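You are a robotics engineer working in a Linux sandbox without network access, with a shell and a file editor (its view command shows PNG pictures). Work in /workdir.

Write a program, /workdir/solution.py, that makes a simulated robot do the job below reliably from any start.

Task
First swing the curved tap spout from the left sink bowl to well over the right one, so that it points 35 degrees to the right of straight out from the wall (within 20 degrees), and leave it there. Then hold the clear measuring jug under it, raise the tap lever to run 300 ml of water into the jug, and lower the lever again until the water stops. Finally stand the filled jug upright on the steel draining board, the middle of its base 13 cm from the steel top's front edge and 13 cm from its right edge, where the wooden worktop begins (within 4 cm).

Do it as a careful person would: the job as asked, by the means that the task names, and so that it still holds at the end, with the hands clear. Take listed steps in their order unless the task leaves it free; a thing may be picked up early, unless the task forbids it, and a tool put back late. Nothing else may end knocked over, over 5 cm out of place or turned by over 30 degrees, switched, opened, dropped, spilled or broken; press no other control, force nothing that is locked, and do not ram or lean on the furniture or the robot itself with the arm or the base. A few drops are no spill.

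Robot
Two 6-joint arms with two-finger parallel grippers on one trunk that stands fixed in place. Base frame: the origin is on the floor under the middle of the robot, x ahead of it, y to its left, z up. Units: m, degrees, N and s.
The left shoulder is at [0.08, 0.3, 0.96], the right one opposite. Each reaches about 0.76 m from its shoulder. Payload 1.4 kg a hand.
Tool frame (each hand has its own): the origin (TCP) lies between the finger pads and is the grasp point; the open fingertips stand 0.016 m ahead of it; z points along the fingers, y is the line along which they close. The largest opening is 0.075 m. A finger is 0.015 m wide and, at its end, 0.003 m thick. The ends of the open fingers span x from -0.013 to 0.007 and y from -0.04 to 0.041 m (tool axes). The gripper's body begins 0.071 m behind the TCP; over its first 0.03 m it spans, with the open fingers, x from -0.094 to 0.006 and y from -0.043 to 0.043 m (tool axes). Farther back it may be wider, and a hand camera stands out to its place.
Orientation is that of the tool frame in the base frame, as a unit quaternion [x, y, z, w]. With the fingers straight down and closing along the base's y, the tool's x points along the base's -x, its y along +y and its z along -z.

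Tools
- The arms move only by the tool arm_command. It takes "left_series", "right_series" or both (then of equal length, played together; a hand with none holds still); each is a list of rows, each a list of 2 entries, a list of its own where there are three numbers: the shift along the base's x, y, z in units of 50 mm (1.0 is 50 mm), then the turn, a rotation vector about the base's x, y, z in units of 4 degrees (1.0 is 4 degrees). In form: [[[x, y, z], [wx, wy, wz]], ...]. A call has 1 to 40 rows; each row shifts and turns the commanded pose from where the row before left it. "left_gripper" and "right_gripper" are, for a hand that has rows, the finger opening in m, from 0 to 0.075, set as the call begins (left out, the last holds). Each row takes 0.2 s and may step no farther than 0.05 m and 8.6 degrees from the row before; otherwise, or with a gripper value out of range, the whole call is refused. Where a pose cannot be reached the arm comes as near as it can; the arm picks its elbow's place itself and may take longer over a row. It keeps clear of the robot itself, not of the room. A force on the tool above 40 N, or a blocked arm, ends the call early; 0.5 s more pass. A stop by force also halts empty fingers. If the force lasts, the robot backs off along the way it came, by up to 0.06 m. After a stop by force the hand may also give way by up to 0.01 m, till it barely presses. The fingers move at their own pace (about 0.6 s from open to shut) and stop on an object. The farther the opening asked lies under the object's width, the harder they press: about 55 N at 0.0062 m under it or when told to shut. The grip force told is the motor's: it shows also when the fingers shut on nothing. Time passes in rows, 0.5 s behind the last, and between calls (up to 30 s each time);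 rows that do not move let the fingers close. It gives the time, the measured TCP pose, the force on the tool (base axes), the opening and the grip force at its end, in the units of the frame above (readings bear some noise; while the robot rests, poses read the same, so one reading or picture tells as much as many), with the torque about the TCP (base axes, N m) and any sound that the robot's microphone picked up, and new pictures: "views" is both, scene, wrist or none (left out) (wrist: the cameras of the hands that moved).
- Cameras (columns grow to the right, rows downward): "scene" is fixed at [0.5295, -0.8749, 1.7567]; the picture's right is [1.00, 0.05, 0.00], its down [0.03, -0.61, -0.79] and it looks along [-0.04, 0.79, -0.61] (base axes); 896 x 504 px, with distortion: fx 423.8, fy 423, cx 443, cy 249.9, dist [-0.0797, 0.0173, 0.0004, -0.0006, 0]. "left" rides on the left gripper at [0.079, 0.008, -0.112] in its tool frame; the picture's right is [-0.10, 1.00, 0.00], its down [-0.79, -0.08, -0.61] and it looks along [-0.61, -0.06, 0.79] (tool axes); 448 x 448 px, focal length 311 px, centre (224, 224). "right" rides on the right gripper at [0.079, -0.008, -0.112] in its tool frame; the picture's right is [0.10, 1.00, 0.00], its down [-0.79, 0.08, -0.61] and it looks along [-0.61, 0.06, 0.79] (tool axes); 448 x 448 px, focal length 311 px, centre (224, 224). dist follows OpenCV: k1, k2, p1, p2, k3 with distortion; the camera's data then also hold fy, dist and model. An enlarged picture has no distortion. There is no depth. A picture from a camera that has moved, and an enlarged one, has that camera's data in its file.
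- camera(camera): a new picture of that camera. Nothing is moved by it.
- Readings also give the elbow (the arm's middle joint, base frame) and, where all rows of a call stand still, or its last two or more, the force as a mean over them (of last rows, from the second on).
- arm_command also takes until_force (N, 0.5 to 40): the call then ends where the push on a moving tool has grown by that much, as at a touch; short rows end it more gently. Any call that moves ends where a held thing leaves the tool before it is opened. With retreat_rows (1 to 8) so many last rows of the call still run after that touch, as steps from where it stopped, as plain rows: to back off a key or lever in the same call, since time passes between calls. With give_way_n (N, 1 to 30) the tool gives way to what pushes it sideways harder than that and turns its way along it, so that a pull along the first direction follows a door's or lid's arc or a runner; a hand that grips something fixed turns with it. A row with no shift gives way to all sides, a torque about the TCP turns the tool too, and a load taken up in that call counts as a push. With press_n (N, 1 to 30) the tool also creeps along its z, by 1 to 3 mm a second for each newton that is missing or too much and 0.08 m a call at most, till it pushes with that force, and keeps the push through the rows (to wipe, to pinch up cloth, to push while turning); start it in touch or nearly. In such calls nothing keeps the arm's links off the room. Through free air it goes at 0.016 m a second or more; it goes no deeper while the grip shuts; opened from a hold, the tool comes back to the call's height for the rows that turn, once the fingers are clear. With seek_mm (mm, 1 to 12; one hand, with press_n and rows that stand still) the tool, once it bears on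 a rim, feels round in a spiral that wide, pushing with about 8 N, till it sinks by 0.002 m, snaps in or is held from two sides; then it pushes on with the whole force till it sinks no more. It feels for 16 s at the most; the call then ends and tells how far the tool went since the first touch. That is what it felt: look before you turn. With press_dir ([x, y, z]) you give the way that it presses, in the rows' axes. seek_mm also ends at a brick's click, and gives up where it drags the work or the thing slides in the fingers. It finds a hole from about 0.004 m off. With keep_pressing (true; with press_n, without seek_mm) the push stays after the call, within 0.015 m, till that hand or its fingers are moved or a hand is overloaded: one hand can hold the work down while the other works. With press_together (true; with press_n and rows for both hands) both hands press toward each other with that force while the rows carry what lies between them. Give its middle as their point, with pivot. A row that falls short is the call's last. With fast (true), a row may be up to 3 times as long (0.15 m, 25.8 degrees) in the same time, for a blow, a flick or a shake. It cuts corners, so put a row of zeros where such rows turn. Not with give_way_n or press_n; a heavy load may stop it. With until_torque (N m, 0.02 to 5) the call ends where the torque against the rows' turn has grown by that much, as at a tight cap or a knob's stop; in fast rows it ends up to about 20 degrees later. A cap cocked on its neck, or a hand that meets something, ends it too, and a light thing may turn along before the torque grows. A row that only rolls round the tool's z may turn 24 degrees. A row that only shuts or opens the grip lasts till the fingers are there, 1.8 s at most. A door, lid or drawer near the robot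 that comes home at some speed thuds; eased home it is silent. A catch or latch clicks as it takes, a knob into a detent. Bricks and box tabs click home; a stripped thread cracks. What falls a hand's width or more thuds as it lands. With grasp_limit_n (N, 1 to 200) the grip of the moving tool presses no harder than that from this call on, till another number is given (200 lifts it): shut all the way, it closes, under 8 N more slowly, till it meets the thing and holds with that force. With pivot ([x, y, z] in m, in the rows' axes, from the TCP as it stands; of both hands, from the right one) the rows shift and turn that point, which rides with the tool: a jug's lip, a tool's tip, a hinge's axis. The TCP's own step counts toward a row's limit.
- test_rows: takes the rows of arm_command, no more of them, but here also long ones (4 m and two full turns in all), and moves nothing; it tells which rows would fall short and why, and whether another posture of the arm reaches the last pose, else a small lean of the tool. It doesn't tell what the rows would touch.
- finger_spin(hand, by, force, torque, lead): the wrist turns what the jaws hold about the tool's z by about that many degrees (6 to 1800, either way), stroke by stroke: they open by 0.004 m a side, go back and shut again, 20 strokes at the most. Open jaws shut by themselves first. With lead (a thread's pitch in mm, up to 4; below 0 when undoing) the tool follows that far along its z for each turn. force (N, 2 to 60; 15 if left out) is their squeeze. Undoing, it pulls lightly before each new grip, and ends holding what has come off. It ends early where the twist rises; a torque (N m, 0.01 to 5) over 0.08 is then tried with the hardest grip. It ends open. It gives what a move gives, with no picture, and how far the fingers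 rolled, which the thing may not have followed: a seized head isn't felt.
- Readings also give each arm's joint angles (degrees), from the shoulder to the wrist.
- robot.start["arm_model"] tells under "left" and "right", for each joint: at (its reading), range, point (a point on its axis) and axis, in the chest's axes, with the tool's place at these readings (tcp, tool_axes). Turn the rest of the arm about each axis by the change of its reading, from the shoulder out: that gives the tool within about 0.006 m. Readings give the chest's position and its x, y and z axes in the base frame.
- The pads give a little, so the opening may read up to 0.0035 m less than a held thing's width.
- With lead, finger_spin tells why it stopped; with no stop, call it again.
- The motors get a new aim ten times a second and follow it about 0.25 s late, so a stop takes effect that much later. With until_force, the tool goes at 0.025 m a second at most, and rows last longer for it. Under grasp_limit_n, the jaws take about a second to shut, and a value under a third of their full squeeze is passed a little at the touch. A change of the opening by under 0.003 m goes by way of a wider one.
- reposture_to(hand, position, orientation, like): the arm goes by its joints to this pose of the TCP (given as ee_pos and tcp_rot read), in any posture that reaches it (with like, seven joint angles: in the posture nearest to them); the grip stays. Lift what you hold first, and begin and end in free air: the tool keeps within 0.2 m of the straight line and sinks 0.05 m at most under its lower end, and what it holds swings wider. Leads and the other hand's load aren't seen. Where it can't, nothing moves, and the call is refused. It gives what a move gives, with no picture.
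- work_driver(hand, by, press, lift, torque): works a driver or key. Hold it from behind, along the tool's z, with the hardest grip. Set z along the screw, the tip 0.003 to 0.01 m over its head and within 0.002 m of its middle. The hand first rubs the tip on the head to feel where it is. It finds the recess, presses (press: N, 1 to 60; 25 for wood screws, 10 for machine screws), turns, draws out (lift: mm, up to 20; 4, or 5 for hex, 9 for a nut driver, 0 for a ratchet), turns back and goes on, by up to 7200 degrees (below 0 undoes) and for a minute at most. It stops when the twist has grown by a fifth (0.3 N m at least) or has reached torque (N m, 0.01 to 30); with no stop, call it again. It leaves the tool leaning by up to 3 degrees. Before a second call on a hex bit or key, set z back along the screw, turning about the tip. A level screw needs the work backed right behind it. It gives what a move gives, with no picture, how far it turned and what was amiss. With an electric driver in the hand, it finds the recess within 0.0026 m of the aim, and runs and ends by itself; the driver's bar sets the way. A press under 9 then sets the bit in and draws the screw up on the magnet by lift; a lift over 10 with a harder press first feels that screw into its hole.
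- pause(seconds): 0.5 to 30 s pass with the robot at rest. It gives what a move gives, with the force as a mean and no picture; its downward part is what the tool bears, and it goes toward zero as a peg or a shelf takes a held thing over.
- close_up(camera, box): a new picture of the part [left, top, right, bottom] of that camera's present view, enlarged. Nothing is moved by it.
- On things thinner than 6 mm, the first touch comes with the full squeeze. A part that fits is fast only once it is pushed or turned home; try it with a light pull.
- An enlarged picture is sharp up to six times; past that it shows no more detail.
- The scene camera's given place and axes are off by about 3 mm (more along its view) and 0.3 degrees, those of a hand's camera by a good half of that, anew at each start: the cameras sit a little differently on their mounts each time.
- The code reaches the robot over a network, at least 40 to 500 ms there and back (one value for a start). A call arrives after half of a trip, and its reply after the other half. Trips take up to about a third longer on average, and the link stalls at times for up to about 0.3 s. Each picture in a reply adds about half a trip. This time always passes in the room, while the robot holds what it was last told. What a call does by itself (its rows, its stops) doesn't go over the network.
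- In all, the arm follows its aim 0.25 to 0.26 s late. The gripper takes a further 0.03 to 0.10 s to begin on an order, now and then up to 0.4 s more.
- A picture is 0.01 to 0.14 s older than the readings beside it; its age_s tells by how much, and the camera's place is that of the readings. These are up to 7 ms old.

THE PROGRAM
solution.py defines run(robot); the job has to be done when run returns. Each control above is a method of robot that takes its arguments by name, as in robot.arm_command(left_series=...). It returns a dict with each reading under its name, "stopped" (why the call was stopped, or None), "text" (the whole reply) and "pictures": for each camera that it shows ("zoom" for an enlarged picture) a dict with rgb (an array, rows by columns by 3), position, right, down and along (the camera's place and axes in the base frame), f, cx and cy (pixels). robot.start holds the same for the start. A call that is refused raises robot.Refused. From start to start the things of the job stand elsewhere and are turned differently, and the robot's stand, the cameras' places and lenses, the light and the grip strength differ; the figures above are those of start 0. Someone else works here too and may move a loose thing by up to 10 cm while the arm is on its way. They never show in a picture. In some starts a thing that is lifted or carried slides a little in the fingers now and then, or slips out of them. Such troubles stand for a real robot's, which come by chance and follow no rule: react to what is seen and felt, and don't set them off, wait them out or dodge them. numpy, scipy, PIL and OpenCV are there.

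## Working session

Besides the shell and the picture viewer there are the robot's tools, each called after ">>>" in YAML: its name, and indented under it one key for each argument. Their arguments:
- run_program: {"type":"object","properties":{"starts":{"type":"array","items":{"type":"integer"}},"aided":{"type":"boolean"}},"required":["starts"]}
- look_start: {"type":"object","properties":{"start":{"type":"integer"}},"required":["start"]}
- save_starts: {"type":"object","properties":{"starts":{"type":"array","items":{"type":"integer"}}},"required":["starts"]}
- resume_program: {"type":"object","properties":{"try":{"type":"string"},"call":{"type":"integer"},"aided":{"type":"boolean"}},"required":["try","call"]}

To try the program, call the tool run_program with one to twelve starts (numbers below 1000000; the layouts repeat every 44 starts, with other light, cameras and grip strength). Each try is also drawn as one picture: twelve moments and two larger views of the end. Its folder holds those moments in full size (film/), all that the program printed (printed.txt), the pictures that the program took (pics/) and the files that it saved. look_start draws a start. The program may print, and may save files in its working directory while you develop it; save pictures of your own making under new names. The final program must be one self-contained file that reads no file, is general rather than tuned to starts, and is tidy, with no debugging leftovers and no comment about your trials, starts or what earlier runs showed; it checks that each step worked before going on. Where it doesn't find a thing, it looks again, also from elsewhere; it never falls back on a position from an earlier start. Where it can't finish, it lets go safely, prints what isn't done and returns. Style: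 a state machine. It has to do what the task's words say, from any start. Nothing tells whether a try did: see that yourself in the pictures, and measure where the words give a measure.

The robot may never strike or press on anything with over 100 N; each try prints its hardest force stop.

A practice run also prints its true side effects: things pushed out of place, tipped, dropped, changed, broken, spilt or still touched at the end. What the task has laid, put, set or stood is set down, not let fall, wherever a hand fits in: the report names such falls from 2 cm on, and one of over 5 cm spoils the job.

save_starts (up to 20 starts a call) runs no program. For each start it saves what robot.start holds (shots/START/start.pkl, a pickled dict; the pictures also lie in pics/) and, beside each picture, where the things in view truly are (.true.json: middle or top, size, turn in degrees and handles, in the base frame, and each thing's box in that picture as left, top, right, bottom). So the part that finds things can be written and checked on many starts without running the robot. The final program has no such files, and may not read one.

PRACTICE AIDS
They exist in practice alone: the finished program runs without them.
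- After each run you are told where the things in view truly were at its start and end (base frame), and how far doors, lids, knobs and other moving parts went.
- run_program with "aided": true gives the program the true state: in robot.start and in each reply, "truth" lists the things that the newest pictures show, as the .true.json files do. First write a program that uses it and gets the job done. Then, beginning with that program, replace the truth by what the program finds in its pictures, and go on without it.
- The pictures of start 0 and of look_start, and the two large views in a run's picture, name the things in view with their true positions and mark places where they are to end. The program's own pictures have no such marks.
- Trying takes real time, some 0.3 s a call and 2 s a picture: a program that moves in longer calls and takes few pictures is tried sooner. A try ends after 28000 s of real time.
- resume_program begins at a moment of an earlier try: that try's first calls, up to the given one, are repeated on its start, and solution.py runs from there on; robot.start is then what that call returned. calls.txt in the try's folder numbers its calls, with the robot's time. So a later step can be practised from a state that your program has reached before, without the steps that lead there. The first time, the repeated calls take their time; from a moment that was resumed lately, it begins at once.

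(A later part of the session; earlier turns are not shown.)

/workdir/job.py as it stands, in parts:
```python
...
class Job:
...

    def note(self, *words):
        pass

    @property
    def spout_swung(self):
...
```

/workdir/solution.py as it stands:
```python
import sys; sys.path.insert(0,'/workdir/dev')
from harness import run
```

```bash
cd /workdir && sed -n 290,560p src/40_job.py; cat sm.py lg.sh build.py
```

```text
        return self.seek_jug if self.spout_swung else self.swing_spout

    def swing_spout(self):
        """Puts the open fingers astride the spout's mouth and pushes it round."""
        arm, way = self.tap_arm, np.sign(SPOUT_ANGLE - self.spout)

        def astride(angle, pushing=0.0, back=0.0):
            outlet = self.outlet(angle, 1.176)
            bearing = arm.bearing(outlet)
            pose = hand_pose(outlet, bearing + np.clip(angle - bearing, -10, 20), -10)
            return pose.shifted(pose.R @ [0, -0.026 * way * pushing, 0.01 - back])

        first, last = self.spout, SPOUT_ANGLE + 2.5 * way
        arm.glide(astride(first, back=0.09))
        self.look(arm)
        arm.glide(astride(first))
        arm.glide(astride(first, 1))
        arm.move(lambda t: astride(first + t * (last - first), 1), 0.015)
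        arm.glide(astride(SPOUT_ANGLE))
        arm.glide(astride(SPOUT_ANGLE, back=0.1))
        return self.check_spout

    # ---- states: getting hold of the jug

    def seek_jug(self):
        """Looks over the whole board with the scene camera; if that fails twice, part by part with the hand's."""
        if self.misses < 2:
            self.jug_arm.swing(self.out_of_sight_pose(self.misses), grip=WIDE_OPEN)
            view = self.scene_view(np.r_[grid(*BOARD, BOARD_Z), grid(*BOARD, BOARD_Z + JUG_HEIGHT)])
            self.jug = find_beaker(view, *BOARD, self.likely_volume)
            self.note("scene jug", self.jug.p.round(3))
        elif self.misses < 6:
            self.jug = upright(grid(*(np.interp([0.25, 0.75], [0, 1], ends) for ends in BOARD), BOARD_Z)[self.misses - 2], 0)
        else:
            raise Trouble("the jug isn't to be seen on the board")
        return self.inspect_jug

    def inspect_jug(self):
        """Looks at the jug from close by, where it was last seen, and decides what to do with it."""
        arm, spot = self.jug_arm, self.jug.p
        bearing, distance = arm.bearing(spot), np.hypot(*(spot - arm.mount)[:2])
        above = (arm.mount + max(distance - 0.16, 0.22) * heading(bearing)) * [1, 1, 0] + 1.13 * UP
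        arm.swing(hand_pose(above, bearing, 55), grip=WIDE_OPEN)
        if self.see_jug(0.12) == np.inf:
            self.misses += 1
            return self.seek_jug
        self.misses = 0
        if np.linalg.norm(self.jug.p - spot) > 0.04:
            return self.inspect_jug
        self.jug_stood = self.filled and np.linalg.norm(self.jug.p - GOAL) < 0.025
        if self.jug_stood or self.giving_up:
            return self.clear_hands
        return self.take_jug if self.handle_ease(self.jug) > 6 else self.turn_jug

    def turn_jug(self):
        """Pinches the rim and turns the jug so that its handle can be reached."""
        arm = self.jug_arm
        pinch, place, turn = self.plan_turn(self.jug)
        self.note("turn", round(turn), place.p, round(azimuth_of(place.R[:, 0])), "dip", round(np.degrees(np.arcsin(-pinch.R[2, 2]))))
        turn_from = azimuth_of(self.jug.R[:, 0])
        arm.swing(self.over_rim(self.jug @ pinch), grip=0.055)
        if self.see_jug(0.05) > 0.025:
            return self.inspect_jug
        jug, azimuth = self.jug, azimuth_of(self.jug.R[:, 0])
        turn += wrap(turn_from - azimuth)

        def lifted(t):
            return upright(jug.p + t * (place.p - jug.p) + 0.018 * UP, azimuth + t * turn) @ pinch

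        arm.glide((jug @ pinch).shifted(0.04 * UP))
        arm.glide(jug @ pinch, 0.015)
        arm.settle(jug @ pinch)
        arm.set_grip(0.0)
        if 0.002 < arm.gap < 0.01:
            arm.load = self.weight, pinch.inverse().place(0.07 * UP)
            arm.glide(lifted(0), 0.01)
            arm.move(lifted, 0.025)
            arm.load = None
            arm.glide(place @ pinch, 0.008)
            self.jug = place
        arm.set_grip(0.045)
        arm.glide(arm.pose.shifted(0.08 * UP), 0.015)
        return self.inspect_jug

    def take_jug(self):
        """Takes the handle deep between the fingers, so that their tips brace the jug's wall, and lifts it."""
        arm = self.jug_arm
        arm.swing(self.jug @ OVER_HANDLE, grip=WIDE_OPEN)
        if self.see_jug(0.05) > 0.015:
            return self.inspect_jug
        arm.glide(self.jug @ HANDLE_GRIP, 0.018)
        arm.settle(self.jug @ HANDLE_GRIP)
        arm.set_grip(0.0)
        off = HANDLE_GRIP @ arm.pose.inverse() @ self.jug
        self.seat = np.array([-0.0045, 0.0, off.place(HANDLE_MIDDLE)[2] - HANDLE_MIDDLE[2], 0.0, turn_between(NO_CHANGE, off)[1], 0.0])
        if not (self.holding and self.see_held_jug()):
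            return self.let_go
        jug = arm.pose @ self.held
        self.carry(self.lifted(jug.p, azimuth_of(jug.R[:, 0])), 0.01, 0.01)
        return self.stand_jug if self.filled else self.hold_under_spout

    def carry(self, jug, step=0.02, within=None, via=None):
        """Takes the held jug to that pose and checks that it is still in the fingers."""
        arm, grip = self.jug_arm, self.held.inverse()
        arm.load = self.weight, self.held.place(0.05 * UP)
        if via:
            arm.sweep(via @ grip, jug @ grip, step)
        else:
            arm.glide(jug @ grip, step)
        if within:
            arm.settle(jug @ grip, within)
        if not self.holding:
            raise Stopped(arm)

    def let_go(self):
        """Opens the hand and draws it back from the handle."""
        arm = self.jug_arm
        jug = arm.pose @ self.held
        self.jug = upright([*jug.p[:2], BOARD_Z], azimuth_of(jug.R[:, 0]))
        arm.load = self.seat = None
        arm.set_grip(WIDE_OPEN)
        arm.glide(self.jug @ OVER_HANDLE, 0.018)
        return self.inspect_jug

    # ---- states: filling

    def hold_under_spout(self):
        """Takes the jug over the bowl and on under the spout. If it has slid, it is stood down to be taken anew."""
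        for tries in range(5):
            self.see_held_jug()
            if not self.well_held:
                return self.stand_jug
            miss = np.linalg.norm((self.jug_arm.pose @ self.held).p - self.under_spout().p)
            self.note("under", (1000 * miss).round(), self.stream_offset())
            if (miss < 0.005 + 0.002 * tries or self.dosed) and self.stream_offset() < STREAM_ROOM - 0.005:
                return self.grip_lever
            if self.in_bowl:
                self.carry(self.under_spout(), 0.012, 0.004)
            else:
                self.carry(self.over_bowl())
        raise Trouble("the jug can't be held under the spout")

    def grip_lever(self):
        arm = self.tap_arm
        arm.swing(self.at_lever(0.24, 0.08), grip=0.05)
        self.at_tap = True
        for back, up in (0.16, 0.04), (0.07, 0.01), (0.0, 0.0):
            arm.glide(self.at_lever(back, up), 0.025 if back else 0.012)
            self.look(arm)
        arm.settle(self.at_lever())
        arm.set_grip(0.0)
        if not 0.005 < arm.gap < 0.014:
            return self.leave_lever
        self.on_lever = arm.aim
        return self.fill

    def lever_rows(self, *angles):
        """The hand's roll about the lever's pivot now and after each row, and the water (ml) that a row gives there."""
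        rolls = [-turn_between(self.on_lever, self.tap_arm.aim) @ AHEAD]
        for angle in angles:
            rolls += [*np.linspace(rolls[-1], angle, int(abs(angle - rolls[-1]) / 7.2) + 2)[1:]]
        return rolls, LEVER_FLOW * np.maximum(np.array(rolls) - LEVER_PLAY, 0)

    def turn_lever(self, *angles):
        """Rolls the hand, and the lever with it, through the angles in one call, and counts the water that this gives."""
        arm, (rolls, flows), began = self.tap_arm, self.lever_rows(*angles), self.link.readings["t"]
        self.dosed, self.tap_shut = self.dosed + flows[1:].sum(), False
        arm.follow([arm.order_for(self.on_lever.turned(-roll * AHEAD, LEVER_PIVOT)) for roll in rolls[1:]])
        self.tap_shut = rolls[-1] < 0
        self.dosed += flows[0] * ((self.link.readings["t"] - began) / ROW_TIME - len(rolls[1:]))

    def fill(self):
        """Reads the level and runs the water in a burst that falls a little short of what is missing."""
        if self.dosed > self.dosed_then:
            self.see_water()
        self.filled = self.likely_volume > VOLUME - 7
        if self.filled or self.giving_up or not self.well_held or self.stream_offset() > STREAM_ROOM:
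            return self.leave_lever
        if self.dosed > 2.5 * VOLUME:
            raise Trouble("the water in the jug doesn't rise as it should")
        if self.dosed == 0:
            self.turn_lever(22, 22)
            self.turn_lever(*LEVER_SHUT)
        else:
            missing = VOLUME - self.likely_volume
            dose = min(130, max(0.8 * missing, missing - 5)) / self.gain
            bursts = [[16 if dose > 30 else 12] * rows + LEVER_SHUT for rows in range(2, 25)]
            self.turn_lever(*min(bursts, key=lambda burst: abs(self.lever_rows(*burst)[1].sum() - dose)))
        self.note("dosed", round(self.dosed), round(self.gain, 2))
        self.jug_arm.load = self.weight, self.held.place(0.05 * UP)
        return self.fill

    def leave_lever(self):
        """Lets go of the shut lever and checks that the water has stopped."""
        arm = self.tap_arm
        if self.on_lever:
            self.turn_lever(*LEVER_SHUT)
        self.on_lever = None
        arm.set_grip(0.05)
        arm.glide(self.at_lever(0.07, 0.01), 0.012)
        arm.glide(self.at_lever(0.24, 0.08))
        self.at_tap = False
        if not self.holding:
            return self.let_go
        before, measured = self.volume, self.dosed == self.dosed_then
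        if self.dosed and self.see_water() and measured:
            self.tap_shut = self.volume < before + 12
        self.filled = self.likely_volume > VOLUME - 18
        if not self.tap_shut:
            return self.grip_lever
        arm.swing(self.rest_pose(arm, 10))
        return self.stand_jug if self.filled or self.giving_up else self.hold_under_spout

    # ---- states: standing the jug

    def stand_jug(self):
        """Carries the jug out from under the spout and over to its place, and lowers it until the board bears it."""
        arm = self.jug_arm
        azimuth = max((arm.bearing(GOAL) + 180 + off for off in (-22, -28, 22, 28)),
                      key=lambda azimuth: min(self.handle_ease(upright(GOAL, azimuth)), 15))
        self.see_held_jug()
        self.carry(self.lifted(GOAL, azimuth), via=self.over_bowl() if self.in_bowl else None)
        self.see_held_jug()
        self.carry(self.lifted(GOAL, azimuth).shifted(-0.014 * UP), 0.01, 0.008)
        arm.load = None
        arm.glide(upright(GOAL - 0.002 * UP, azimuth) @ self.held.inverse(), 0.005)
        return self.let_go

    def clear_hands(self):
        self.jug_arm.swing(self.rest_pose(self.jug_arm, 10))
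        return None

    # ---- states: when something has gone wrong

    def recover(self):
        """After a move that ended early: gets the hand clear and picks the job up again."""
        arm = self.stopped_arm
        if self.at_tap:
            return self.leave_lever
        if arm is self.tap_arm and self.seat is None:
            arm.glide(arm.pose.shifted(-0.08 * arm.pose.R[:, 2]), 0.012)
            return self.check_spout
        if self.holding:
            return self.stand_jug if self.filled or self.giving_up else self.hold_under_spout
        if self.seat is not None:
            return self.let_go
        arm.load = None
        arm.set_grip(0.045)
        arm.glide(arm.pose.shifted(max(1.11 - arm.pose.p[2], 0.02) * UP), 0.012)
        return self.seek_jug if self.spout_swung else self.place_hands

    def give_up(self):
        """Shuts the tap and stands the jug down, if the hands have them."""
        self.giving_up = True
        self.visits.clear()
        if self.at_tap:
            return self.leave_lever
        return self.stand_jug if self.holding else None


def run(robot):
    Job(robot).run()
# summary of runs: anomalies only
import re,sys,glob,numpy as np
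for f in sorted(sum((glob.glob(f'runs/{a}*/log.txt') for a in sys.argv[1:]),[])):
    true=None; out=[]; qs=[]; seats=[]; water=[]; n=0; turns=0; takes=0; tilts=[0]; looks=[]; dosed=0; tag=''
    for l in open(f):
        m=re.match(r'#(\d+) (?:t=\S+ )?(\S+)',l)
        if m: n=int(m[1]); tag=m[2].split('/')[0]
        m=re.search(r'TRUE jug \[([^]]*)\] yaw (\S+) tilt (\d+)',l)
        if m: true=np.array(m[1].split(),float),float(m[2]); tilts.append(int(m[3]))
        m=re.search(r'> see jug (\S+) \[([^]]*)\] (\S+)',l)
        if m:
            q=float(m[1]); qs.append(q)
            if true:
                e=1000*np.linalg.norm(np.array(m[2].split(),float)[:2]-true[0]); y=(float(m[3])-true[1]+180)%360-180
                if (e>9 or abs(y)>6) and q>=.105 or q<.125 and e<9: out.append(f'#{n} {tag[:4]} q{q} e{e:.0f} y{y:.0f}')
            elif q<.125: out.append(f'#{n} {tag[:4]} q{q}')
        m=re.search(r'> seat (\S+) \[([^]]*)\]',l)
        if m: seats.append((float(m[1]),*np.array(m[2].split(),float)[[2,4]]))
        m=re.search(r'> water (\S+) (\S+) expected (\S+)',l)
        if m: water.append(f'{float(m[1]):.0f}/{m[3]}'+('' if float(m[2])>.4 else f'(q{m[2]})'))
        m=re.search(r'> dosed (\S+)',l)
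        if m: dosed=m[1]
        m=re.search(r'> look \w+ (\S+)',l)
        if m: looks.append(float(m[1]))
        turns+='turn_jug/set_grip' in l; takes+='take_jug/set_grip' in l
        if 'stopped' in l or 'REFUSED' in l or 'reach' in l or 'Error' in l: out.append(f'#{n} {tag} STOP '+re.sub(r'.*(stopped in|out of reach|REFUSED)',r'\1',l)[:60].strip())
    s=np.array(seats or [(0,0,0)])
    print(f[5:-8],f'n{n} turns {turns//2} takes {takes} jugq {min(qs or [0]):.2f}-{np.median(qs or [0]):.2f} seatq {s[:,0].min():.2f} z{s[:,1].min():.0f} tip{s[:,2].min():.0f} tilt{max(tilts)} looks<.16: {sum(q<.16 for q in looks)}/{len(looks)} water',*water,'dosed',dosed)
    for o in out: print('     ',o)
#!/bin/bash
# lg.sh run [pattern]
sed 's/mixer knob/mk/; s/hold_under_spout/hus/; s/look_at_held_jug/lah/; s/ F=\[[^]]*\]//; s/ rot=\[[^]]*\]//; s/  */ /g' runs/$1/log.txt | grep -v "view camera $" | cut -c1-190 | grep -E "${2:-.}"
import glob
open('/workdir/job.py','w').write(''.join(open(f).read() for f in sorted(glob.glob('/workdir/src/*.py'))).rstrip()+'\n')
```

>>> run_program:
  starts: [2,3,4,7,8,10,11,19]
  aided: true

```text
start 2: the program ran to its end; ended at 220 s after 76 calls; force stops 0; side effects: none; picture: runs/036_start2/film.png
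truly, at the start (base frame, m): tap spout middle [0.753, 0.114, 1.173], turned to -45.0 degrees (shut 35.0, open -45.0); measuring jug middle [0.528, -0.5, 0.969], turned 136.0 degrees; steel draining board top [0.515, -0.42, 0.897], turned -90.0 degrees; power button middle [0.331, -0.614, 0.79], slid to -0.0 (shut 0.0, open 0.002)
truly, at the end (base frame, m): tap spout middle [0.747, 0.048, 1.173], turned to 34.8 degrees (shut 35.0, open -45.0); measuring jug middle [0.427, -0.462, 0.969], turned 132.0 degrees; steel draining board top [0.515, -0.42, 0.897], turned -90.0 degrees
truly, parts that move: tap spout turns from 35 (shut) to -45 (open) degrees: -45 at the start, -45 to 34.8 on the way, 34.8 at the end; power button slides from 0 (shut) to 2 (open) mm: -0 at the start, -0 to -0 on the way, -0 at the end; tap lever turns from 0 (shut) to 32 (open) degrees: 0 at the start, 0 to 19 on the way, -0 at the end; tap mixer knob turns from 0 (shut) to 60 (open) degrees: 0 at the start, -1.8 to 0 on the way, -1.7 at the end
Done: the jug holds 304 ml.

start 3: the program ran to its end; ended at 298 s after 102 calls; force stops 0; side effects: none; picture: runs/036_start3/film.png
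truly, at the start (base frame, m): tap spout middle [0.753, 0.114, 1.173], turned to -45.0 degrees (shut 35.0, open -45.0); measuring jug middle [0.505, -0.46, 0.969], turned 50.0 degrees; steel draining board top [0.515, -0.42, 0.897], turned -90.0 degrees; power button middle [0.331, -0.614, 0.79], slid to -0.0 (shut 0.0, open 0.002)
truly, at the end (base frame, m): tap spout middle [0.748, 0.047, 1.173], turned to 35.8 degrees (shut 35.0, open -45.0); measuring jug middle [0.425, -0.462, 0.969], turned 136.0 degrees
truly, parts that move: tap spout turns from 35 (shut) to -45 (open) degrees: -45 at the start, -45 to 35.8 on the way, 35.8 at the end; power button slides from 0 (shut) to 2 (open) mm: -0 at the start, -0 to -0 on the way, -0 at the end; tap lever turns from 0 (shut) to 32 (open) degrees: 0 at the start, 0 to 18.6 on the way, -0 at the end; tap mixer knob turns from 0 (shut) to 60 (open) degrees: 0 at the start, -0.6 to 0.2 on the way, 0.2 at the end
Done: the jug holds 295 ml.

start 4: the program ran to its end; ended at 268 s after 91 calls; force stops 0; side effects: none; picture: runs/036_start4/film.png
truly, at the start (base frame, m): tap spout middle [0.753, 0.114, 1.173], turned to -45.0 degrees (shut 35.0, open -45.0); measuring jug middle [0.41, -0.476, 0.969], turned -124.0 degrees; steel draining board top [0.515, -0.42, 0.897], turned -90.0 degrees; power button middle [0.331, -0.614, 0.79], slid to -0.0 (shut 0.0, open 0.002)
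truly, at the end (base frame, m): tap spout middle [0.748, 0.047, 1.173], turned to 35.4 degrees (shut 35.0, open -45.0); measuring jug middle [0.426, -0.458, 0.969], turned 133.0 degrees; steel draining board top [0.515, -0.42, 0.897], turned -90.0 degrees
truly, parts that move: tap spout turns from 35 (shut) to -45 (open) degrees: -45 at the start, -45 to 35.4 on the way, 35.4 at the end; power button slides from 0 (shut) to 2 (open) mm: -0 at the start, -0 to -0 on the way, -0 at the end; tap lever turns from 0 (shut) to 32 (open) degrees: 0 at the start, 0 to 18.8 on the way, -0 at the end; tap mixer knob turns from 0 (shut) to 60 (open) degrees: 0 at the start, -1.4 to 0 on the way, -1.4 at the end
Done: the jug holds 304 ml.

start 7: the program ran to its end; ended at 217 s after 75 calls; force stops 0; side effects: none; picture: runs/036_start7/film.png
truly, at the start (base frame, m): tap spout middle [0.753, 0.164, 1.173], turned to -45.0 degrees (shut 35.0, open -45.0); measuring jug middle [0.455, -0.401, 0.969], turned -150.0 degrees; steel draining board top [0.515, -0.37, 0.897], turned -90.0 degrees; power button middle [0.331, -0.564, 0.79], slid to -0.0 (shut 0.0, open 0.002)
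truly, at the end (base frame, m): tap spout middle [0.747, 0.098, 1.173], turned to 34.6 degrees (shut 35.0, open -45.0); measuring jug middle [0.426, -0.413, 0.969], turned 138.0 degrees; steel draining board top [0.515, -0.37, 0.897], turned -90.0 degrees
truly, parts that move: tap spout turns from 35 (shut) to -45 (open) degrees: -45 at the start, -45 to 34.6 on the way, 34.6 at the end; power button slides from 0 (shut) to 2 (open) mm: -0 at the start, -0 to -0 on the way, -0 at the end; tap lever turns from 0 (shut) to 32 (open) degrees: 0 at the start, 0 to 18.5 on the way, -0 at the end; tap mixer knob turns from 0 (shut) to 60 (open) degrees: 0 at the start, -2.1 to 0 on the way, -2 at the end
Done: the jug holds 301 ml.

start 8: the program ran to its end; ended at 212 s after 75 calls; force stops 0; side effects: none; picture: runs/036_start8/film.png
truly, at the start (base frame, m): tap spout middle [0.753, 0.164, 1.173], turned to -45.0 degrees (shut 35.0, open -45.0); measuring jug middle [0.478, -0.263, 0.969], turned 174.0 degrees; steel draining board top [0.515, -0.37, 0.897], turned -90.0 degrees; power button middle [0.331, -0.564, 0.79], slid to -0.0 (shut 0.0, open 0.002)
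truly, at the end (base frame, m): tap spout middle [0.747, 0.099, 1.173], turned to 34.0 degrees (shut 35.0, open -45.0); measuring jug middle [0.426, -0.414, 0.969], turned 140.0 degrees; steel draining board top [0.515, -0.37, 0.897], turned -90.0 degrees
truly, parts that move: tap spout turns from 35 (shut) to -45 (open) degrees: -45 at the start, -45 to 34 on the way, 34 at the end; power button slides from 0 (shut) to 2 (open) mm: -0 at the start, -0 to -0 on the way, -0 at the end; tap lever turns from 0 (shut) to 32 (open) degrees: 0 at the start, 0 to 19.2 on the way, -0 at the end; tap mixer knob turns from 0 (shut) to 60 (open) degrees: 0 at the start, -1.6 to 0 on the way, -1.4 at the end
Done: the jug holds 299 ml.

start 10: the program ran to its end; ended at 345 s after 103 calls; force stops 0; side effects: none; picture: runs/036_start10/film.png
truly, at the start (base frame, m): tap spout middle [0.753, 0.164, 1.173], turned to -45.0 degrees (shut 35.0, open -45.0); measuring jug middle [0.488, -0.409, 0.969], turned -4.0 degrees; steel draining board top [0.515, -0.37, 0.897], turned -90.0 degrees; power button middle [0.331, -0.564, 0.79], slid to -0.0 (shut 0.0, open 0.002)
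truly, at the end (base frame, m): tap spout middle [0.748, 0.098, 1.173], turned to 35.4 degrees (shut 35.0, open -45.0); measuring jug middle [0.425, -0.414, 0.969], turned 138.0 degrees; steel draining board top [0.515, -0.37, 0.897], turned -90.0 degrees
truly, parts that move: tap spout turns from 35 (shut) to -45 (open) degrees: -45 at the start, -45 to 35.4 on the way, 35.4 at the end; power button slides from 0 (shut) to 2 (open) mm: -0 at the start, -0 to -0 on the way, -0 at the end; tap lever turns from 0 (shut) to 32 (open) degrees: 0 at the start, 0 to 18.3 on the way, -0 at the end; tap mixer knob turns from 0 (shut) to 60 (open) degrees: 0 at the start, -2 to 0 on the way, -2 at the end
Done: the jug holds 305 ml.

start 11: the program ran to its end; ended at 277 s after 90 calls; force stops 0; side effects: none; picture: runs/036_start11/film.png
truly, at the start (base frame, m): tap spout middle [0.753, 0.164, 1.173], turned to -45.0 degrees (shut 35.0, open -45.0); measuring jug middle [0.57, -0.323, 0.969], turned 83.0 degrees; steel draining board top [0.515, -0.37, 0.897], turned -90.0 degrees; power button middle [0.331, -0.564, 0.79], slid to -0.0 (shut 0.0, open 0.002)
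truly, at the end (base frame, m): tap spout middle [0.747, 0.098, 1.173], turned to 34.8 degrees (shut 35.0, open -45.0); measuring jug middle [0.427, -0.412, 0.969], turned 139.0 degrees; steel draining board top [0.515, -0.37, 0.897], turned -90.0 degrees
truly, parts that move: tap spout turns from 35 (shut) to -45 (open) degrees: -45 at the start, -45 to 34.8 on the way, 34.8 at the end; power button slides from 0 (shut) to 2 (open) mm: -0 at the start, -0 to -0 on the way, -0 at the end; tap lever turns from 0 (shut) to 32 (open) degrees: 0 at the start, 0 to 18.7 on the way, -0 at the end; tap mixer knob turns from 0 (shut) to 60 (open) degrees: 0 at the start, -2.1 to 0 on the way, -2 at the end
Done: the jug holds 301 ml.

start 19: the program ran to its end; ended at 293 s after 105 calls; force stops 0; side effects: none; picture: runs/036_start19/film.png
truly, at the start (base frame, m): tap spout middle [0.753, 0.264, 1.173], turned to -45.0 degrees (shut 35.0, open -45.0); measuring jug middle [0.489, -0.384, 0.969], turned -17.0 degrees; steel draining board top [0.515, -0.27, 0.897], turned -90.0 degrees; power button middle [0.331, -0.463, 0.79], slid to -0.0 (shut 0.0, open 0.002)
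truly, at the end (base frame, m): tap spout middle [0.748, 0.198, 1.173], turned to 35.0 degrees (shut 35.0, open -45.0); measuring jug middle [0.428, -0.313, 0.969], turned 153.0 degrees; steel draining board top [0.515, -0.27, 0.897], turned -90.0 degrees; tap lever middle [0.791, 0.287, 1.007], turned to -0.0 degrees (shut 0.0, open 32.0)
truly, parts that move: tap spout turns from 35 (shut) to -45 (open) degrees: -45 at the start, -45 to 35 on the way, 35 at the end; power button slides from 0 (shut) to 2 (open) mm: -0 at the start, -0 to -0 on the way, -0 at the end; tap lever turns from 0 (shut) to 32 (open) degrees: 0 at the start, 0 to 18.9 on the way, -0 at the end; tap mixer knob turns from 0 (shut) to 60 (open) degrees: 0 at the start, -1.3 to 0 on the way, -1.2 at the end
Done: the jug holds 290 ml.
```

```bash
cd /workdir && python3 sm.py 036
```

```text
036_start10 n103 turns 2 takes 1 jugq 0.19-0.20 seatq 0.15 z-6 tip-1 tilt13 looks<.16: 0/21 water 99/98 224/229 305/298 305/305 dosed 303
036_start11 n90 turns 1 takes 1 jugq 0.22-0.24 seatq 0.21 z-4 tip-1 tilt13 looks<.16: 0/19 water 101/98 232/233 299/293 301/299 dosed 288
036_start19 n105 turns 2 takes 1 jugq 0.19-0.22 seatq 0.14 z-1 tip-3 tilt12 looks<.16: 0/21 water 91/80 226/224 293/293 290/293 dosed 262
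036_start2 n76 turns 0 takes 1 jugq 0.19-0.21 seatq 0.18 z-3 tip0 tilt11 looks<.16: 0/17 water 101/98 243/233 303/299 304/303 dosed 280
036_start3 n102 turns 1 takes 1 jugq 0.13-0.21 seatq 0.18 z-9 tip-0 tilt11 looks<.16: 0/23 water 96/92 230/229 298/292 295/298 dosed 282
      #30 turn q0.13 e42 y129
036_start4 n91 turns 1 takes 1 jugq 0.19-0.22 seatq 0.17 z-4 tip-1 tilt12 looks<.16: 0/19 water 96/86 217/228 303/296 304/303 dosed 284
036_start7 n75 turns 0 takes 1 jugq 0.21-0.21 seatq 0.15 z-6 tip0 tilt11 looks<.16: 0/17 water 89/104 239/218 304/297 301/304 dosed 309
036_start8 n75 turns 0 takes 1 jugq 0.21-0.23 seatq 0.17 z-4 tip-3 tilt13 looks<.16: 0/17 water 92/80 215/218 302/298 299/302 dosed 270
```

>>> run_program:
  starts: [34,35,36,37,38,39,40,41,42,43]
  aided: true

```text
start 34: the program ran to its end; ended at 251 s after 89 calls; force stops 0; side effects: none; picture: runs/037_start34/film.png
truly, at the start (base frame, m): tap spout middle [0.753, 0.164, 1.173], turned to -45.0 degrees (shut 35.0, open -45.0); measuring jug middle [0.451, -0.463, 0.969], turned 98.0 degrees; steel draining board top [0.515, -0.37, 0.897], turned -90.0 degrees; power button middle [0.331, -0.564, 0.79], slid to -0.0 (shut 0.0, open 0.002)
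truly, at the end (base frame, m): tap spout middle [0.748, 0.098, 1.173], turned to 35.4 degrees (shut 35.0, open -45.0); measuring jug middle [0.422, -0.414, 0.969], turned 140.0 degrees; steel draining board top [0.515, -0.37, 0.897], turned -90.0 degrees
truly, parts that move: tap spout turns from 35 (shut) to -45 (open) degrees: -45 at the start, -45 to 35.4 on the way, 35.4 at the end; power button slides from 0 (shut) to 2 (open) mm: -0 at the start, -0 to -0 on the way, -0 at the end; tap lever turns from 0 (shut) to 32 (open) degrees: 0 at the start, 0 to 18.6 on the way, -0 at the end; tap mixer knob turns from 0 (shut) to 60 (open) degrees: 0 at the start, -2 to 0 on the way, -1.9 at the end
Done: the jug holds 294 ml.

start 35: the program ran to its end; ended at 352 s after 107 calls; force stops 0; side effects: none; picture: runs/037_start35/film.png
truly, at the start (base frame, m): tap spout middle [0.753, 0.364, 1.173], turned to -45.0 degrees (shut 35.0, open -45.0); measuring jug middle [0.583, -0.175, 0.969], turned 28.0 degrees; steel draining board top [0.515, -0.17, 0.897], turned -90.0 degrees; power button middle [0.331, -0.363, 0.79], slid to -0.0 (shut 0.0, open 0.002); tumbler middle [0.52, -0.61, 0.946], turned -90.0 degrees; mug middle [0.48, -0.77, 0.947], turned 150.0 degrees
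truly, at the end (base frame, m): tap spout middle [0.747, 0.299, 1.173], turned to 33.9 degrees (shut 35.0, open -45.0); measuring jug middle [0.421, -0.219, 0.969], turned 172.0 degrees; steel draining board top [0.515, -0.17, 0.897], turned -90.0 degrees; power button middle [0.331, -0.363, 0.79], slid to -0.0 (shut 0.0, open 0.002); tap lever middle [0.791, 0.387, 1.007], turned to -0.0 degrees (shut 0.0, open 32.0)
truly, parts that move: tap spout turns from 35 (shut) to -45 (open) degrees: -45 at the start, -45 to 33.9 on the way, 33.9 at the end; power button slides from 0 (shut) to 2 (open) mm: -0 at the start, -0 to -0 on the way, -0 at the end; tap lever turns from 0 (shut) to 32 (open) degrees: 0 at the start, 0 to 18.8 on the way, -0 at the end; tap mixer knob turns from 0 (shut) to 60 (open) degrees: 0 at the start, -0.9 to 0 on the way, -0.8 at the end
Done: the jug holds 302 ml.

start 36: the program ran to its end; ended at 336 s after 107 calls; force stops 0; side effects: none; picture: runs/037_start36/film.png
truly, at the start (base frame, m): tap spout middle [0.753, 0.214, 1.173], turned to -45.0 degrees (shut 35.0, open -45.0); measuring jug middle [0.584, -0.427, 0.971], turned 33.0 degrees; steel draining board top [0.515, -0.32, 0.897], turned -90.0 degrees; power button middle [0.331, -0.514, 0.79], slid to -0.0 (shut 0.0, open 0.002)
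truly, at the end (base frame, m): tap spout middle [0.748, 0.147, 1.173], turned to 36.0 degrees (shut 35.0, open -45.0); measuring jug middle [0.424, -0.363, 0.969], turned 149.0 degrees; steel draining board top [0.515, -0.32, 0.897], turned -90.0 degrees
truly, parts that move: tap spout turns from 35 (shut) to -45 (open) degrees: -45 at the start, -45 to 36 on the way, 36 at the end; power button slides from 0 (shut) to 2 (open) mm: -0 at the start, -0 to -0 on the way, -0 at the end; tap lever turns from 0 (shut) to 32 (open) degrees: 0 at the start, 0 to 18.5 on the way, -0 at the end; tap mixer knob turns from 0 (shut) to 60 (open) degrees: 0 at the start, -0.8 to 0 on the way, -0.8 at the end
Done: the jug holds 298 ml.

start 37: the program ran to its end; ended at 292 s after 103 calls; force stops 0; side effects: none; picture: runs/037_start37/film.png
truly, at the start (base frame, m): tap spout middle [0.753, 0.264, 1.173], turned to -45.0 degrees (shut 35.0, open -45.0); measuring jug middle [0.488, -0.213, 0.969], turned -38.0 degrees; steel draining board top [0.515, -0.27, 0.897], turned -90.0 degrees; power button middle [0.331, -0.463, 0.79], slid to -0.0 (shut 0.0, open 0.002); tumbler middle [0.52, -0.71, 0.946], turned -90.0 degrees
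truly, at the end (base frame, m): tap spout middle [0.748, 0.198, 1.173], turned to 35.3 degrees (shut 35.0, open -45.0); measuring jug middle [0.427, -0.318, 0.969], turned 155.0 degrees; steel draining board top [0.515, -0.27, 0.897], turned -90.0 degrees; power button middle [0.331, -0.463, 0.79], slid to -0.0 (shut 0.0, open 0.002); tap lever middle [0.791, 0.287, 1.007], turned to -0.0 degrees (shut 0.0, open 32.0)
truly, parts that move: tap spout turns from 35 (shut) to -45 (open) degrees: -45 at the start, -45 to 35.3 on the way, 35.3 at the end; power button slides from 0 (shut) to 2 (open) mm: -0 at the start, -0 to -0 on the way, -0 at the end; tap lever turns from 0 (shut) to 32 (open) degrees: 0 at the start, 0 to 18.5 on the way, -0 at the end; tap mixer knob turns from 0 (shut) to 60 (open) degrees: 0 at the start, -0.7 to 0.2 on the way, -0.7 at the end
Done: the jug holds 297 ml.

start 38: the program ran to its end; ended at 212 s after 75 calls; force stops 0; side effects: none; picture: runs/037_start38/film.png
truly, at the start (base frame, m): tap spout middle [0.753, 0.164, 1.173], turned to -45.0 degrees (shut 35.0, open -45.0); measuring jug middle [0.4, -0.42, 0.969], turned -173.0 degrees; steel draining board top [0.515, -0.37, 0.897], turned -90.0 degrees; power button middle [0.331, -0.564, 0.79], slid to -0.0 (shut 0.0, open 0.002)
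truly, at the end (base frame, m): tap spout middle [0.747, 0.099, 1.173], turned to 33.2 degrees (shut 35.0, open -45.0); measuring jug middle [0.424, -0.413, 0.969], turned 141.0 degrees; steel draining board top [0.515, -0.37, 0.897], turned -90.0 degrees
truly, parts that move: tap spout turns from 35 (shut) to -45 (open) degrees: -45 at the start, -45 to 33.2 on the way, 33.2 at the end; power button slides from 0 (shut) to 2 (open) mm: -0 at the start, -0 to -0 on the way, -0 at the end; tap lever turns from 0 (shut) to 32 (open) degrees: 0 at the start, 0 to 18.5 on the way, -0 at the end; tap mixer knob turns from 0 (shut) to 60 (open) degrees: 0 at the start, -1.4 to 0 on the way, -1.4 at the end
Done: the jug holds 296 ml.

start 39: the program ran to its end; ended at 274 s after 92 calls; force stops 0; side effects: none; picture: runs/037_start39/film.png
truly, at the start (base frame, m): tap spout middle [0.753, 0.364, 1.173], turned to -45.0 degrees (shut 35.0, open -45.0); measuring jug middle [0.44, -0.108, 0.969], turned 102.0 degrees; steel draining board top [0.515, -0.17, 0.897], turned -90.0 degrees; power button middle [0.331, -0.363, 0.79], slid to -0.0 (shut 0.0, open 0.002); tumbler middle [0.52, -0.61, 0.946], turned -90.0 degrees; mug middle [0.48, -0.77, 0.947], turned 150.0 degrees
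truly, at the end (base frame, m): tap spout middle [0.747, 0.299, 1.173], turned to 33.9 degrees (shut 35.0, open -45.0); measuring jug middle [0.426, -0.218, 0.969], turned 170.0 degrees; steel draining board top [0.515, -0.17, 0.897], turned -90.0 degrees; tap lever middle [0.79, 0.387, 1.007], turned to -0.0 degrees (shut 0.0, open 32.0)
truly, parts that move: tap spout turns from 35 (shut) to -45 (open) degrees: -45 at the start, -45 to 33.9 on the way, 33.9 at the end; power button slides from 0 (shut) to 2 (open) mm: -0 at the start, -0 to -0 on the way, -0 at the end; tap lever turns from 0 (shut) to 32 (open) degrees: 0 at the start, 0 to 18.6 on the way, -0 at the end; tap mixer knob turns from 0 (shut) to 60 (open) degrees: 0 at the start, -0.7 to 0.2 on the way, -0.4 at the end
Done: the jug holds 300 ml.

start 40: the program ran to its end; ended at 270 s after 93 calls; force stops 0; side effects: none; picture: runs/037_start40/film.png
truly, at the start (base frame, m): tap spout middle [0.753, 0.114, 1.173], turned to -45.0 degrees (shut 35.0, open -45.0); measuring jug middle [0.585, -0.328, 0.969], turned 90.0 degrees; steel draining board top [0.515, -0.42, 0.897], turned -90.0 degrees; power button middle [0.331, -0.614, 0.79], slid to -0.0 (shut 0.0, open 0.002)
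truly, at the end (base frame, m): tap spout middle [0.748, 0.048, 1.173], turned to 34.9 degrees (shut 35.0, open -45.0); measuring jug middle [0.426, -0.462, 0.969], turned 134.0 degrees; steel draining board top [0.515, -0.42, 0.897], turned -90.0 degrees
truly, parts that move: tap spout turns from 35 (shut) to -45 (open) degrees: -45 at the start, -45 to 34.9 on the way, 34.9 at the end; power button slides from 0 (shut) to 2 (open) mm: -0 at the start, -0 to -0 on the way, -0 at the end; tap lever turns from 0 (shut) to 32 (open) degrees: 0 at the start, 0 to 18.1 on the way, -0 at the end; tap mixer knob turns from 0 (shut) to 60 (open) degrees: 0 at the start, -2.1 to 0 on the way, -1.2 at the end
Done: the jug holds 293 ml.

start 41: the program ran to its end; ended at 252 s after 87 calls; force stops 0; side effects: none; picture: runs/037_start41/film.png
truly, at the start (base frame, m): tap spout middle [0.753, 0.364, 1.173], turned to -45.0 degrees (shut 35.0, open -45.0); measuring jug middle [0.575, -0.168, 0.969], turned 141.0 degrees; steel draining board top [0.515, -0.17, 0.897], turned -90.0 degrees; power button middle [0.331, -0.363, 0.79], slid to -0.0 (shut 0.0, open 0.002); tumbler middle [0.52, -0.61, 0.946], turned -90.0 degrees; mug middle [0.48, -0.77, 0.947], turned 150.0 degrees
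truly, at the end (base frame, m): tap spout middle [0.747, 0.298, 1.173], turned to 34.4 degrees (shut 35.0, open -45.0); measuring jug middle [0.422, -0.218, 0.969], turned 169.0 degrees; steel draining board top [0.515, -0.17, 0.897], turned -90.0 degrees; tap lever middle [0.79, 0.387, 1.007], turned to -0.0 degrees (shut 0.0, open 32.0)
truly, parts that move: tap spout turns from 35 (shut) to -45 (open) degrees: -45 at the start, -45 to 34.4 on the way, 34.4 at the end; power button slides from 0 (shut) to 2 (open) mm: -0 at the start, -0 to -0 on the way, -0 at the end; tap lever turns from 0 (shut) to 32 (open) degrees: 0 at the start, 0 to 18.9 on the way, -0 at the end; tap mixer knob turns from 0 (shut) to 60 (open) degrees: 0 at the start, -0.7 to 0.1 on the way, -0.5 at the end
Done: the jug holds 300 ml.

start 42: the program ran to its end; ended at 320 s after 105 calls; force stops 0; side effects: none; picture: runs/037_start42/film.png
truly, at the start (base frame, m): tap spout middle [0.753, 0.114, 1.173], turned to -45.0 degrees (shut 35.0, open -45.0); measuring jug middle [0.446, -0.357, 0.969], turned 17.0 degrees; steel draining board top [0.515, -0.42, 0.897], turned -90.0 degrees; power button middle [0.331, -0.614, 0.79], slid to -0.0 (shut 0.0, open 0.002); tap mixer knob middle [0.79, 0.143, 0.96], turned to 0.0 degrees (shut 0.0, open 60.0); wire drying rack middle [0.675, 0.603, 0.907], turned -90.0 degrees; tap lever middle [0.79, 0.137, 1.007], turned to 0.0 degrees (shut 0.0, open 32.0); left sink door middle [0.344, 0.366, 0.503], turned to 0.0 degrees (shut 0.0, open 105.0)
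truly, at the end (base frame, m): tap spout middle [0.746, 0.05, 1.173], turned to 32.2 degrees (shut 35.0, open -45.0); measuring jug middle [0.426, -0.466, 0.969], turned 135.0 degrees; steel draining board top [0.515, -0.42, 0.897], turned -90.0 degrees
truly, parts that move: tap spout turns from 35 (shut) to -45 (open) degrees: -45 at the start, -45 to 32.2 on the way, 32.2 at the end; power button slides from 0 (shut) to 2 (open) mm: -0 at the start, -0 to -0 on the way, -0 at the end; tap mixer knob turns from 0 (shut) to 60 (open) degrees: 0 at the start, -1.9 to 0 on the way, -0.7 at the end; tap lever turns from 0 (shut) to 32 (open) degrees: 0 at the start, 0 to 17.8 on the way, -0 at the end; left sink door turns from 0 (shut) to 105 (open) degrees: 0 at the start, 0 to 0 on the way, 0 at the end
Done: the jug holds 298 ml.

start 43: the program ran to its end; ended at 261 s after 96 calls; force stops 0; side effects: none; picture: runs/037_start43/film.png
truly, at the start (base frame, m): tap spout middle [0.753, -0.136, 1.173], turned to -45.0 degrees (shut 35.0, open -45.0); measuring jug middle [0.573, -0.588, 0.969], turned -174.0 degrees; steel draining board top [0.515, -0.67, 0.897], turned -90.0 degrees; sink plug middle [0.52, 0.59, 0.915], turned -90.0 degrees; tap mixer knob middle [0.79, -0.107, 0.96], turned to 0.0 degrees (shut 0.0, open 60.0); tap lever middle [0.79, -0.113, 1.007], turned to 0.0 degrees (shut 0.0, open 32.0); dish soap bottle middle [0.863, -0.236, 0.987], turned -43.0 degrees; sponge cloth middle [0.797, -0.571, 0.899]; bottle cap middle [0.863, -0.236, 1.07], turned -43.0 degrees; right sink door middle [0.344, -0.445, 0.503], turned to 0.0 degrees (shut 0.0, open 105.0); dish soap bottle middle [0.895, -0.176, 0.984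], turned -52.0 degrees; scouring sponge middle [0.857, -0.547, 0.924]
truly, at the end (base frame, m): tap spout middle [0.739, -0.165, 1.173], turned to -7.9 degrees (shut 35.0, open -45.0); measuring jug middle [0.573, -0.588, 0.969], turned -174.0 degrees; steel draining board top [0.515, -0.67, 0.897], turned -90.0 degrees; tap lever middle [0.79, -0.113, 1.007], turned to 0.0 degrees (shut 0.0, open 32.0); tap mixer knob middle [0.79, -0.107, 0.96], turned to 0.0 degrees (shut 0.0, open 60.0); bottle cap middle [0.863, -0.236, 1.07], turned -43.0 degrees; bottle cap middle [0.895, -0.176, 1.064], turned -52.0 degrees; dish soap bottle middle [0.863, -0.236, 0.987], turned -43.0 degrees; dish soap bottle middle [0.895, -0.176, 0.984], turned -52.0 degrees
truly, parts that move: tap spout turns from 35 (shut) to -45 (open) degrees: -45 at the start, -45 to -7.9 on the way, -7.9 at the end; tap mixer knob turns from 0 (shut) to 60 (open) degrees: 0 at the start, 0 to 0 on the way, 0 at the end; tap lever turns from 0 (shut) to 32 (open) degrees: 0 at the start, 0 to 0 on the way, 0 at the end; right sink door turns from 0 (shut) to 105 (open) degrees: 0 at the start, 0 to 0 on the way, 0 at the end
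Can't go on: check spout was tried too often.
Not done: swinging the spout over the right bowl; running 300 ml into the jug (it holds 0 ml); standing the jug at its place on the board.
```

```bash
cd /workdir && python3 sm.py 037; cat > build.py <<'EOF'
import glob,re
text=''.join(open(f).read() for f in sorted(glob.glob('/workdir/src/*.py'))).rstrip()+'\n'
open('/workdir/job.py','w').write(text)
final=text.replace('    def note(self, *words):\n        pass\n\n','')
final=re.sub(r'^ *self\.note\(.*\n','',final,flags=re.M)
assert 'note(' not in final
open('/workdir/final.py','w').write(final)
EOF
python3 build.py; cp final.py solution.py; python3 -c "import solution"; awk 'length>130{print FILENAME": "FNR": "length}' final.py
```

```text
037_start34 n89 turns 1 takes 1 jugq 0.22-0.24 seatq 0.21 z-8 tip-2 tilt12 looks<.16: 0/19 water 93/86 221/222 295/293 294/295 dosed 276
037_start35 n107 turns 2 takes 1 jugq 0.15-0.20 seatq 0.17 z-5 tip0 tilt11 looks<.16: 1/21 water 101/104 242/228 302/296 302/302 dosed 286
037_start36 n107 turns 2 takes 1 jugq 0.13-0.21 seatq 0.20 z-2 tip-2 tilt13 looks<.16: 0/21 water 105/104 239/236 298/293 298/298 dosed 286
037_start37 n103 turns 2 takes 1 jugq 0.17-0.19 seatq 0.13 z-2 tip-0 tilt10 looks<.16: 1/21 water 86/86 222/215 300/291 297/300 dosed 284
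037_start38 n75 turns 0 takes 1 jugq 0.20-0.23 seatq 0.15 z-4 tip0 tilt10 looks<.16: 0/17 water 89/80 221/220 296/295 296/296 dosed 270
037_start39 n92 turns 1 takes 1 jugq 0.21-0.23 seatq 0.15 z-4 tip0 tilt11 looks<.16: 0/19 water 93/92 233/223 321/296 300/321 dosed 282
037_start40 n93 turns 1 takes 1 jugq 0.20-0.22 seatq 0.18 z-4 tip-11 tilt22 looks<.16: 0/19 water 88/86 220/219 295/297 293/295 dosed 291
037_start41 n87 turns 0 takes 1 jugq 0.14-0.23 seatq 0.20 z-3 tip-1 tilt11 looks<.16: 0/20 water 91/86 224/218 303/297 300/303 dosed 276
      #24 turn q0.14 e72 y-10
037_start42 n105 turns 2 takes 1 jugq 0.19-0.23 seatq 0.20 z-8 tip0 tilt11 looks<.16: 0/21 water 93/92 221/223 300/296 298/300 dosed 297
037_start43 n96 turns 0 takes 0 jugq 0.00-0.00 seatq 0.00 z0 tip0 tilt0 looks<.16: 0/22 water dosed 0
final.py: 114: 132
final.py: 286: 133
final.py: 288: 135
final.py: 538: 131
final.py: 548: 134
final.py: 693: 147
final.py: 708: 133
final.py: 720: 131
final.py: 723: 132
final.py: 1096: 135
```

>>> run_program:
  starts: [100,101,102,103]

```text
start 100: the program ran to its end; ended at 246 s after 94 calls; force stops 0; side effects: none; picture: runs/038_start100/film.png
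truly, at the start (base frame, m): tap spout middle [0.753, 0.364, 1.173], turned to -45.0 degrees (shut 35.0, open -45.0); measuring jug middle [0.378, -0.171, 0.971], turned 99.0 degrees; steel draining board top [0.515, -0.17, 0.897], turned -90.0 degrees; power button middle [0.331, -0.363, 0.79], slid to -0.0 (shut 0.0, open 0.002); tumbler middle [0.52, -0.61, 0.946], turned -90.0 degrees; mug middle [0.48, -0.77, 0.947], turned 150.0 degrees
truly, at the end (base frame, m): tap spout middle [0.747, 0.299, 1.173], turned to 33.4 degrees (shut 35.0, open -45.0); measuring jug middle [0.422, -0.22, 0.969], turned 170.0 degrees; steel draining board top [0.515, -0.17, 0.897], turned -90.0 degrees; power button middle [0.331, -0.363, 0.79], slid to -0.0 (shut 0.0, open 0.002); tap lever middle [0.791, 0.387, 1.007], turned to -0.0 degrees (shut 0.0, open 32.0)
truly, parts that move: tap spout turns from 35 (shut) to -45 (open) degrees: -45 at the start, -45 to 33.4 on the way, 33.4 at the end; power button slides from 0 (shut) to 2 (open) mm: -0 at the start, -0 to -0 on the way, -0 at the end; tap lever turns from 0 (shut) to 32 (open) degrees: 0 at the start, 0 to 19 on the way, -0 at the end; tap mixer knob turns from 0 (shut) to 60 (open) degrees: 0 at the start, -1.8 to 0 on the way, -1.6 at the end
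Done: the jug holds 301 ml.

start 101: the program ran to its end; ended at 288 s after 90 calls; force stops 0; side effects: none; picture: runs/038_start101/film.png
truly, at the start (base frame, m): tap spout middle [0.753, 0.164, 1.173], turned to -45.0 degrees (shut 35.0, open -45.0); measuring jug middle [0.476, -0.41, 0.969], turned 67.0 degrees; steel draining board top [0.515, -0.37, 0.897], turned -90.0 degrees; power button middle [0.331, -0.564, 0.79], slid to -0.0 (shut 0.0, open 0.002)
truly, at the end (base frame, m): tap spout middle [0.748, 0.098, 1.173], turned to 35.2 degrees (shut 35.0, open -45.0); measuring jug middle [0.424, -0.412, 0.969], turned 138.0 degrees; steel draining board top [0.515, -0.37, 0.897], turned -90.0 degrees
truly, parts that move: tap spout turns from 35 (shut) to -45 (open) degrees: -45 at the start, -45 to 35.2 on the way, 35.2 at the end; power button slides from 0 (shut) to 2 (open) mm: -0 at the start, -0 to -0 on the way, -0 at the end; tap lever turns from 0 (shut) to 32 (open) degrees: 0 at the start, 0 to 18 on the way, -0 at the end; tap mixer knob turns from 0 (shut) to 60 (open) degrees: 0 at the start, -1.1 to 0 on the way, -0.6 at the end
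Done: the jug holds 303 ml.

start 102: the program ran to its end; ended at 244 s after 81 calls; force stops 0; side effects: none; picture: runs/038_start102/film.png
truly, at the start (base frame, m): tap spout middle [0.753, 0.164, 1.173], turned to -45.0 degrees (shut 35.0, open -45.0); measuring jug middle [0.579, -0.37, 0.969], turned 144.0 degrees; steel draining board top [0.515, -0.37, 0.897], turned -90.0 degrees; power button middle [0.331, -0.564, 0.79], slid to -0.0 (shut 0.0, open 0.002)
truly, at the end (base frame, m): tap spout middle [0.747, 0.099, 1.173], turned to 34.0 degrees (shut 35.0, open -45.0); measuring jug middle [0.423, -0.413, 0.969], turned 140.0 degrees; steel draining board top [0.515, -0.37, 0.897], turned -90.0 degrees
truly, parts that move: tap spout turns from 35 (shut) to -45 (open) degrees: -45 at the start, -45 to 34 on the way, 34 at the end; power button slides from 0 (shut) to 2 (open) mm: -0 at the start, -0 to -0 on the way, -0 at the end; tap lever turns from 0 (shut) to 32 (open) degrees: 0 at the start, 0 to 18.4 on the way, -0 at the end; tap mixer knob turns from 0 (shut) to 60 (open) degrees: 0 at the start, -1.3 to 0 on the way, -0.9 at the end
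Not done: running 300 ml into the jug (it holds 221 ml).

start 103: the program ran to its end; ended at 290 s after 95 calls; force stops 0; side effects: none; picture: runs/038_start103/film.png
truly, at the start (base frame, m): tap spout middle [0.753, 0.364, 1.173], turned to -45.0 degrees (shut 35.0, open -45.0); measuring jug middle [0.403, -0.216, 0.969], turned -110.0 degrees; steel draining board top [0.515, -0.17, 0.897], turned -90.0 degrees; power button middle [0.331, -0.363, 0.79], slid to -0.0 (shut 0.0, open 0.002); tumbler middle [0.52, -0.61, 0.946], turned -90.0 degrees; mug middle [0.48, -0.77, 0.947], turned 150.0 degrees
truly, at the end (base frame, m): tap spout middle [0.747, 0.299, 1.173], turned to 33.9 degrees (shut 35.0, open -45.0); measuring jug middle [0.427, -0.221, 0.969], turned 169.0 degrees; steel draining board top [0.515, -0.17, 0.897], turned -90.0 degrees; tap lever middle [0.791, 0.387, 1.007], turned to -0.0 degrees (shut 0.0, open 32.0)
truly, parts that move: tap spout turns from 35 (shut) to -45 (open) degrees: -45 at the start, -45 to 33.9 on the way, 33.9 at the end; power button slides from 0 (shut) to 2 (open) mm: -0 at the start, -0 to -0 on the way, -0 at the end; tap lever turns from 0 (shut) to 32 (open) degrees: 0 at the start, 0 to 18.9 on the way, -0 at the end; tap mixer knob turns from 0 (shut) to 60 (open) degrees: 0 at the start, -1.5 to 0 on the way, -1.4 at the end
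Done: the jug holds 300 ml.
```

>>> look_start:
  start: 43

```text
t: 0.0
left_ee_pos: [0.2384, 0.4648, 1.0353]
left_tcp_rot: [-0.003, 1.0, 0.011, 0.004]
left_wrist_force: [-0.5, 0.0, -1.1]
left_wrist_torque: [0.03, 0.02, -0.01]
left_finger_gap: 0.075
left_finger_force: 0.1
left_joint angles: [-36.2, 1.2, 0.0, 90.6, 87.0, 90.7, -35.9]
left_elbow: [0.0814, 0.3135, 1.2233]
right_ee_pos: [0.496, -0.3003, 0.8741]
right_tcp_rot: [-0.004, 1.0, -0.004, -0.002]
right_wrist_force: [0.5, -0.5, -0.9]
right_wrist_torque: [-0.05, -0.03, 0.02]
right_finger_gap: 0.0752
right_finger_force: 0.0
right_joint angles: [0.2, 52.3, 0.0, 53.1, 74.8, 90.5, -0.3]
right_elbow: [0.288, -0.2981, 1.1213]
chest position: [0.0001, 0.0001, 0.96]
chest axes: [[1.0, 0.0, 0.0], [0.0, 1.0, 0.0], [0.0, 0.0, 1.0]]
pictures: runs/039_start43/pics/000_scene.png, runs/039_start43/pics/000_right.png, runs/039_start43/pics/000_left.png
```

```bash
cd /workdir && cat runs/038_start102/calls.txt | cut -c1-110 | sed -n 45,85p; ls runs/038_start102/pics | grep png | tail -25
```

```text
45 130.7 s arm_command
46 132.6 s arm_command
47 134.8 s pause
48 134.9 s camera
49 136.0 s close_up
50 143.6 s arm_command
51 145.8 s pause
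52 145.9 s camera
53 147.5 s close_up
54 153.6 s arm_command
55 155.7 s pause
56 155.9 s camera
57 159.4 s pause
58 159.6 s camera
59 162.5 s arm_command
60 164.0 s arm_command
61 170.4 s arm_command
62 174.3 s arm_command
63 176.5 s pause
64 176.7 s camera
65 180.4 s pause
66 180.6 s camera
67 186.2 s arm_command
68 186.4 s camera
69 197.4 s arm_command
70 197.5 s camera
71 201.1 s arm_command
72 210.6 s arm_command
73 219.3 s arm_command
74 222.8 s arm_command
75 224.6 s arm_command
76 234.0 s arm_command
77 234.9 s arm_command
78 237.3 s arm_command
79 237.5 s camera
80 239.0 s close_up
81 244.1 s arm_command
022_left.png
025_zoom.png
027_right.png
028_zoom.png
032_right.png
033_zoom.png
038_right.png
041_right.png
044_right.png
048_right.png
052_left.png
054_left.png
057_left.png
064_right.png
065_zoom.png
069_right.png
070_zoom.png
074_right.png
076_right.png
084_right.png
086_right.png
089_right.png
092_right.png
104_right.png
105_zoom.png
```

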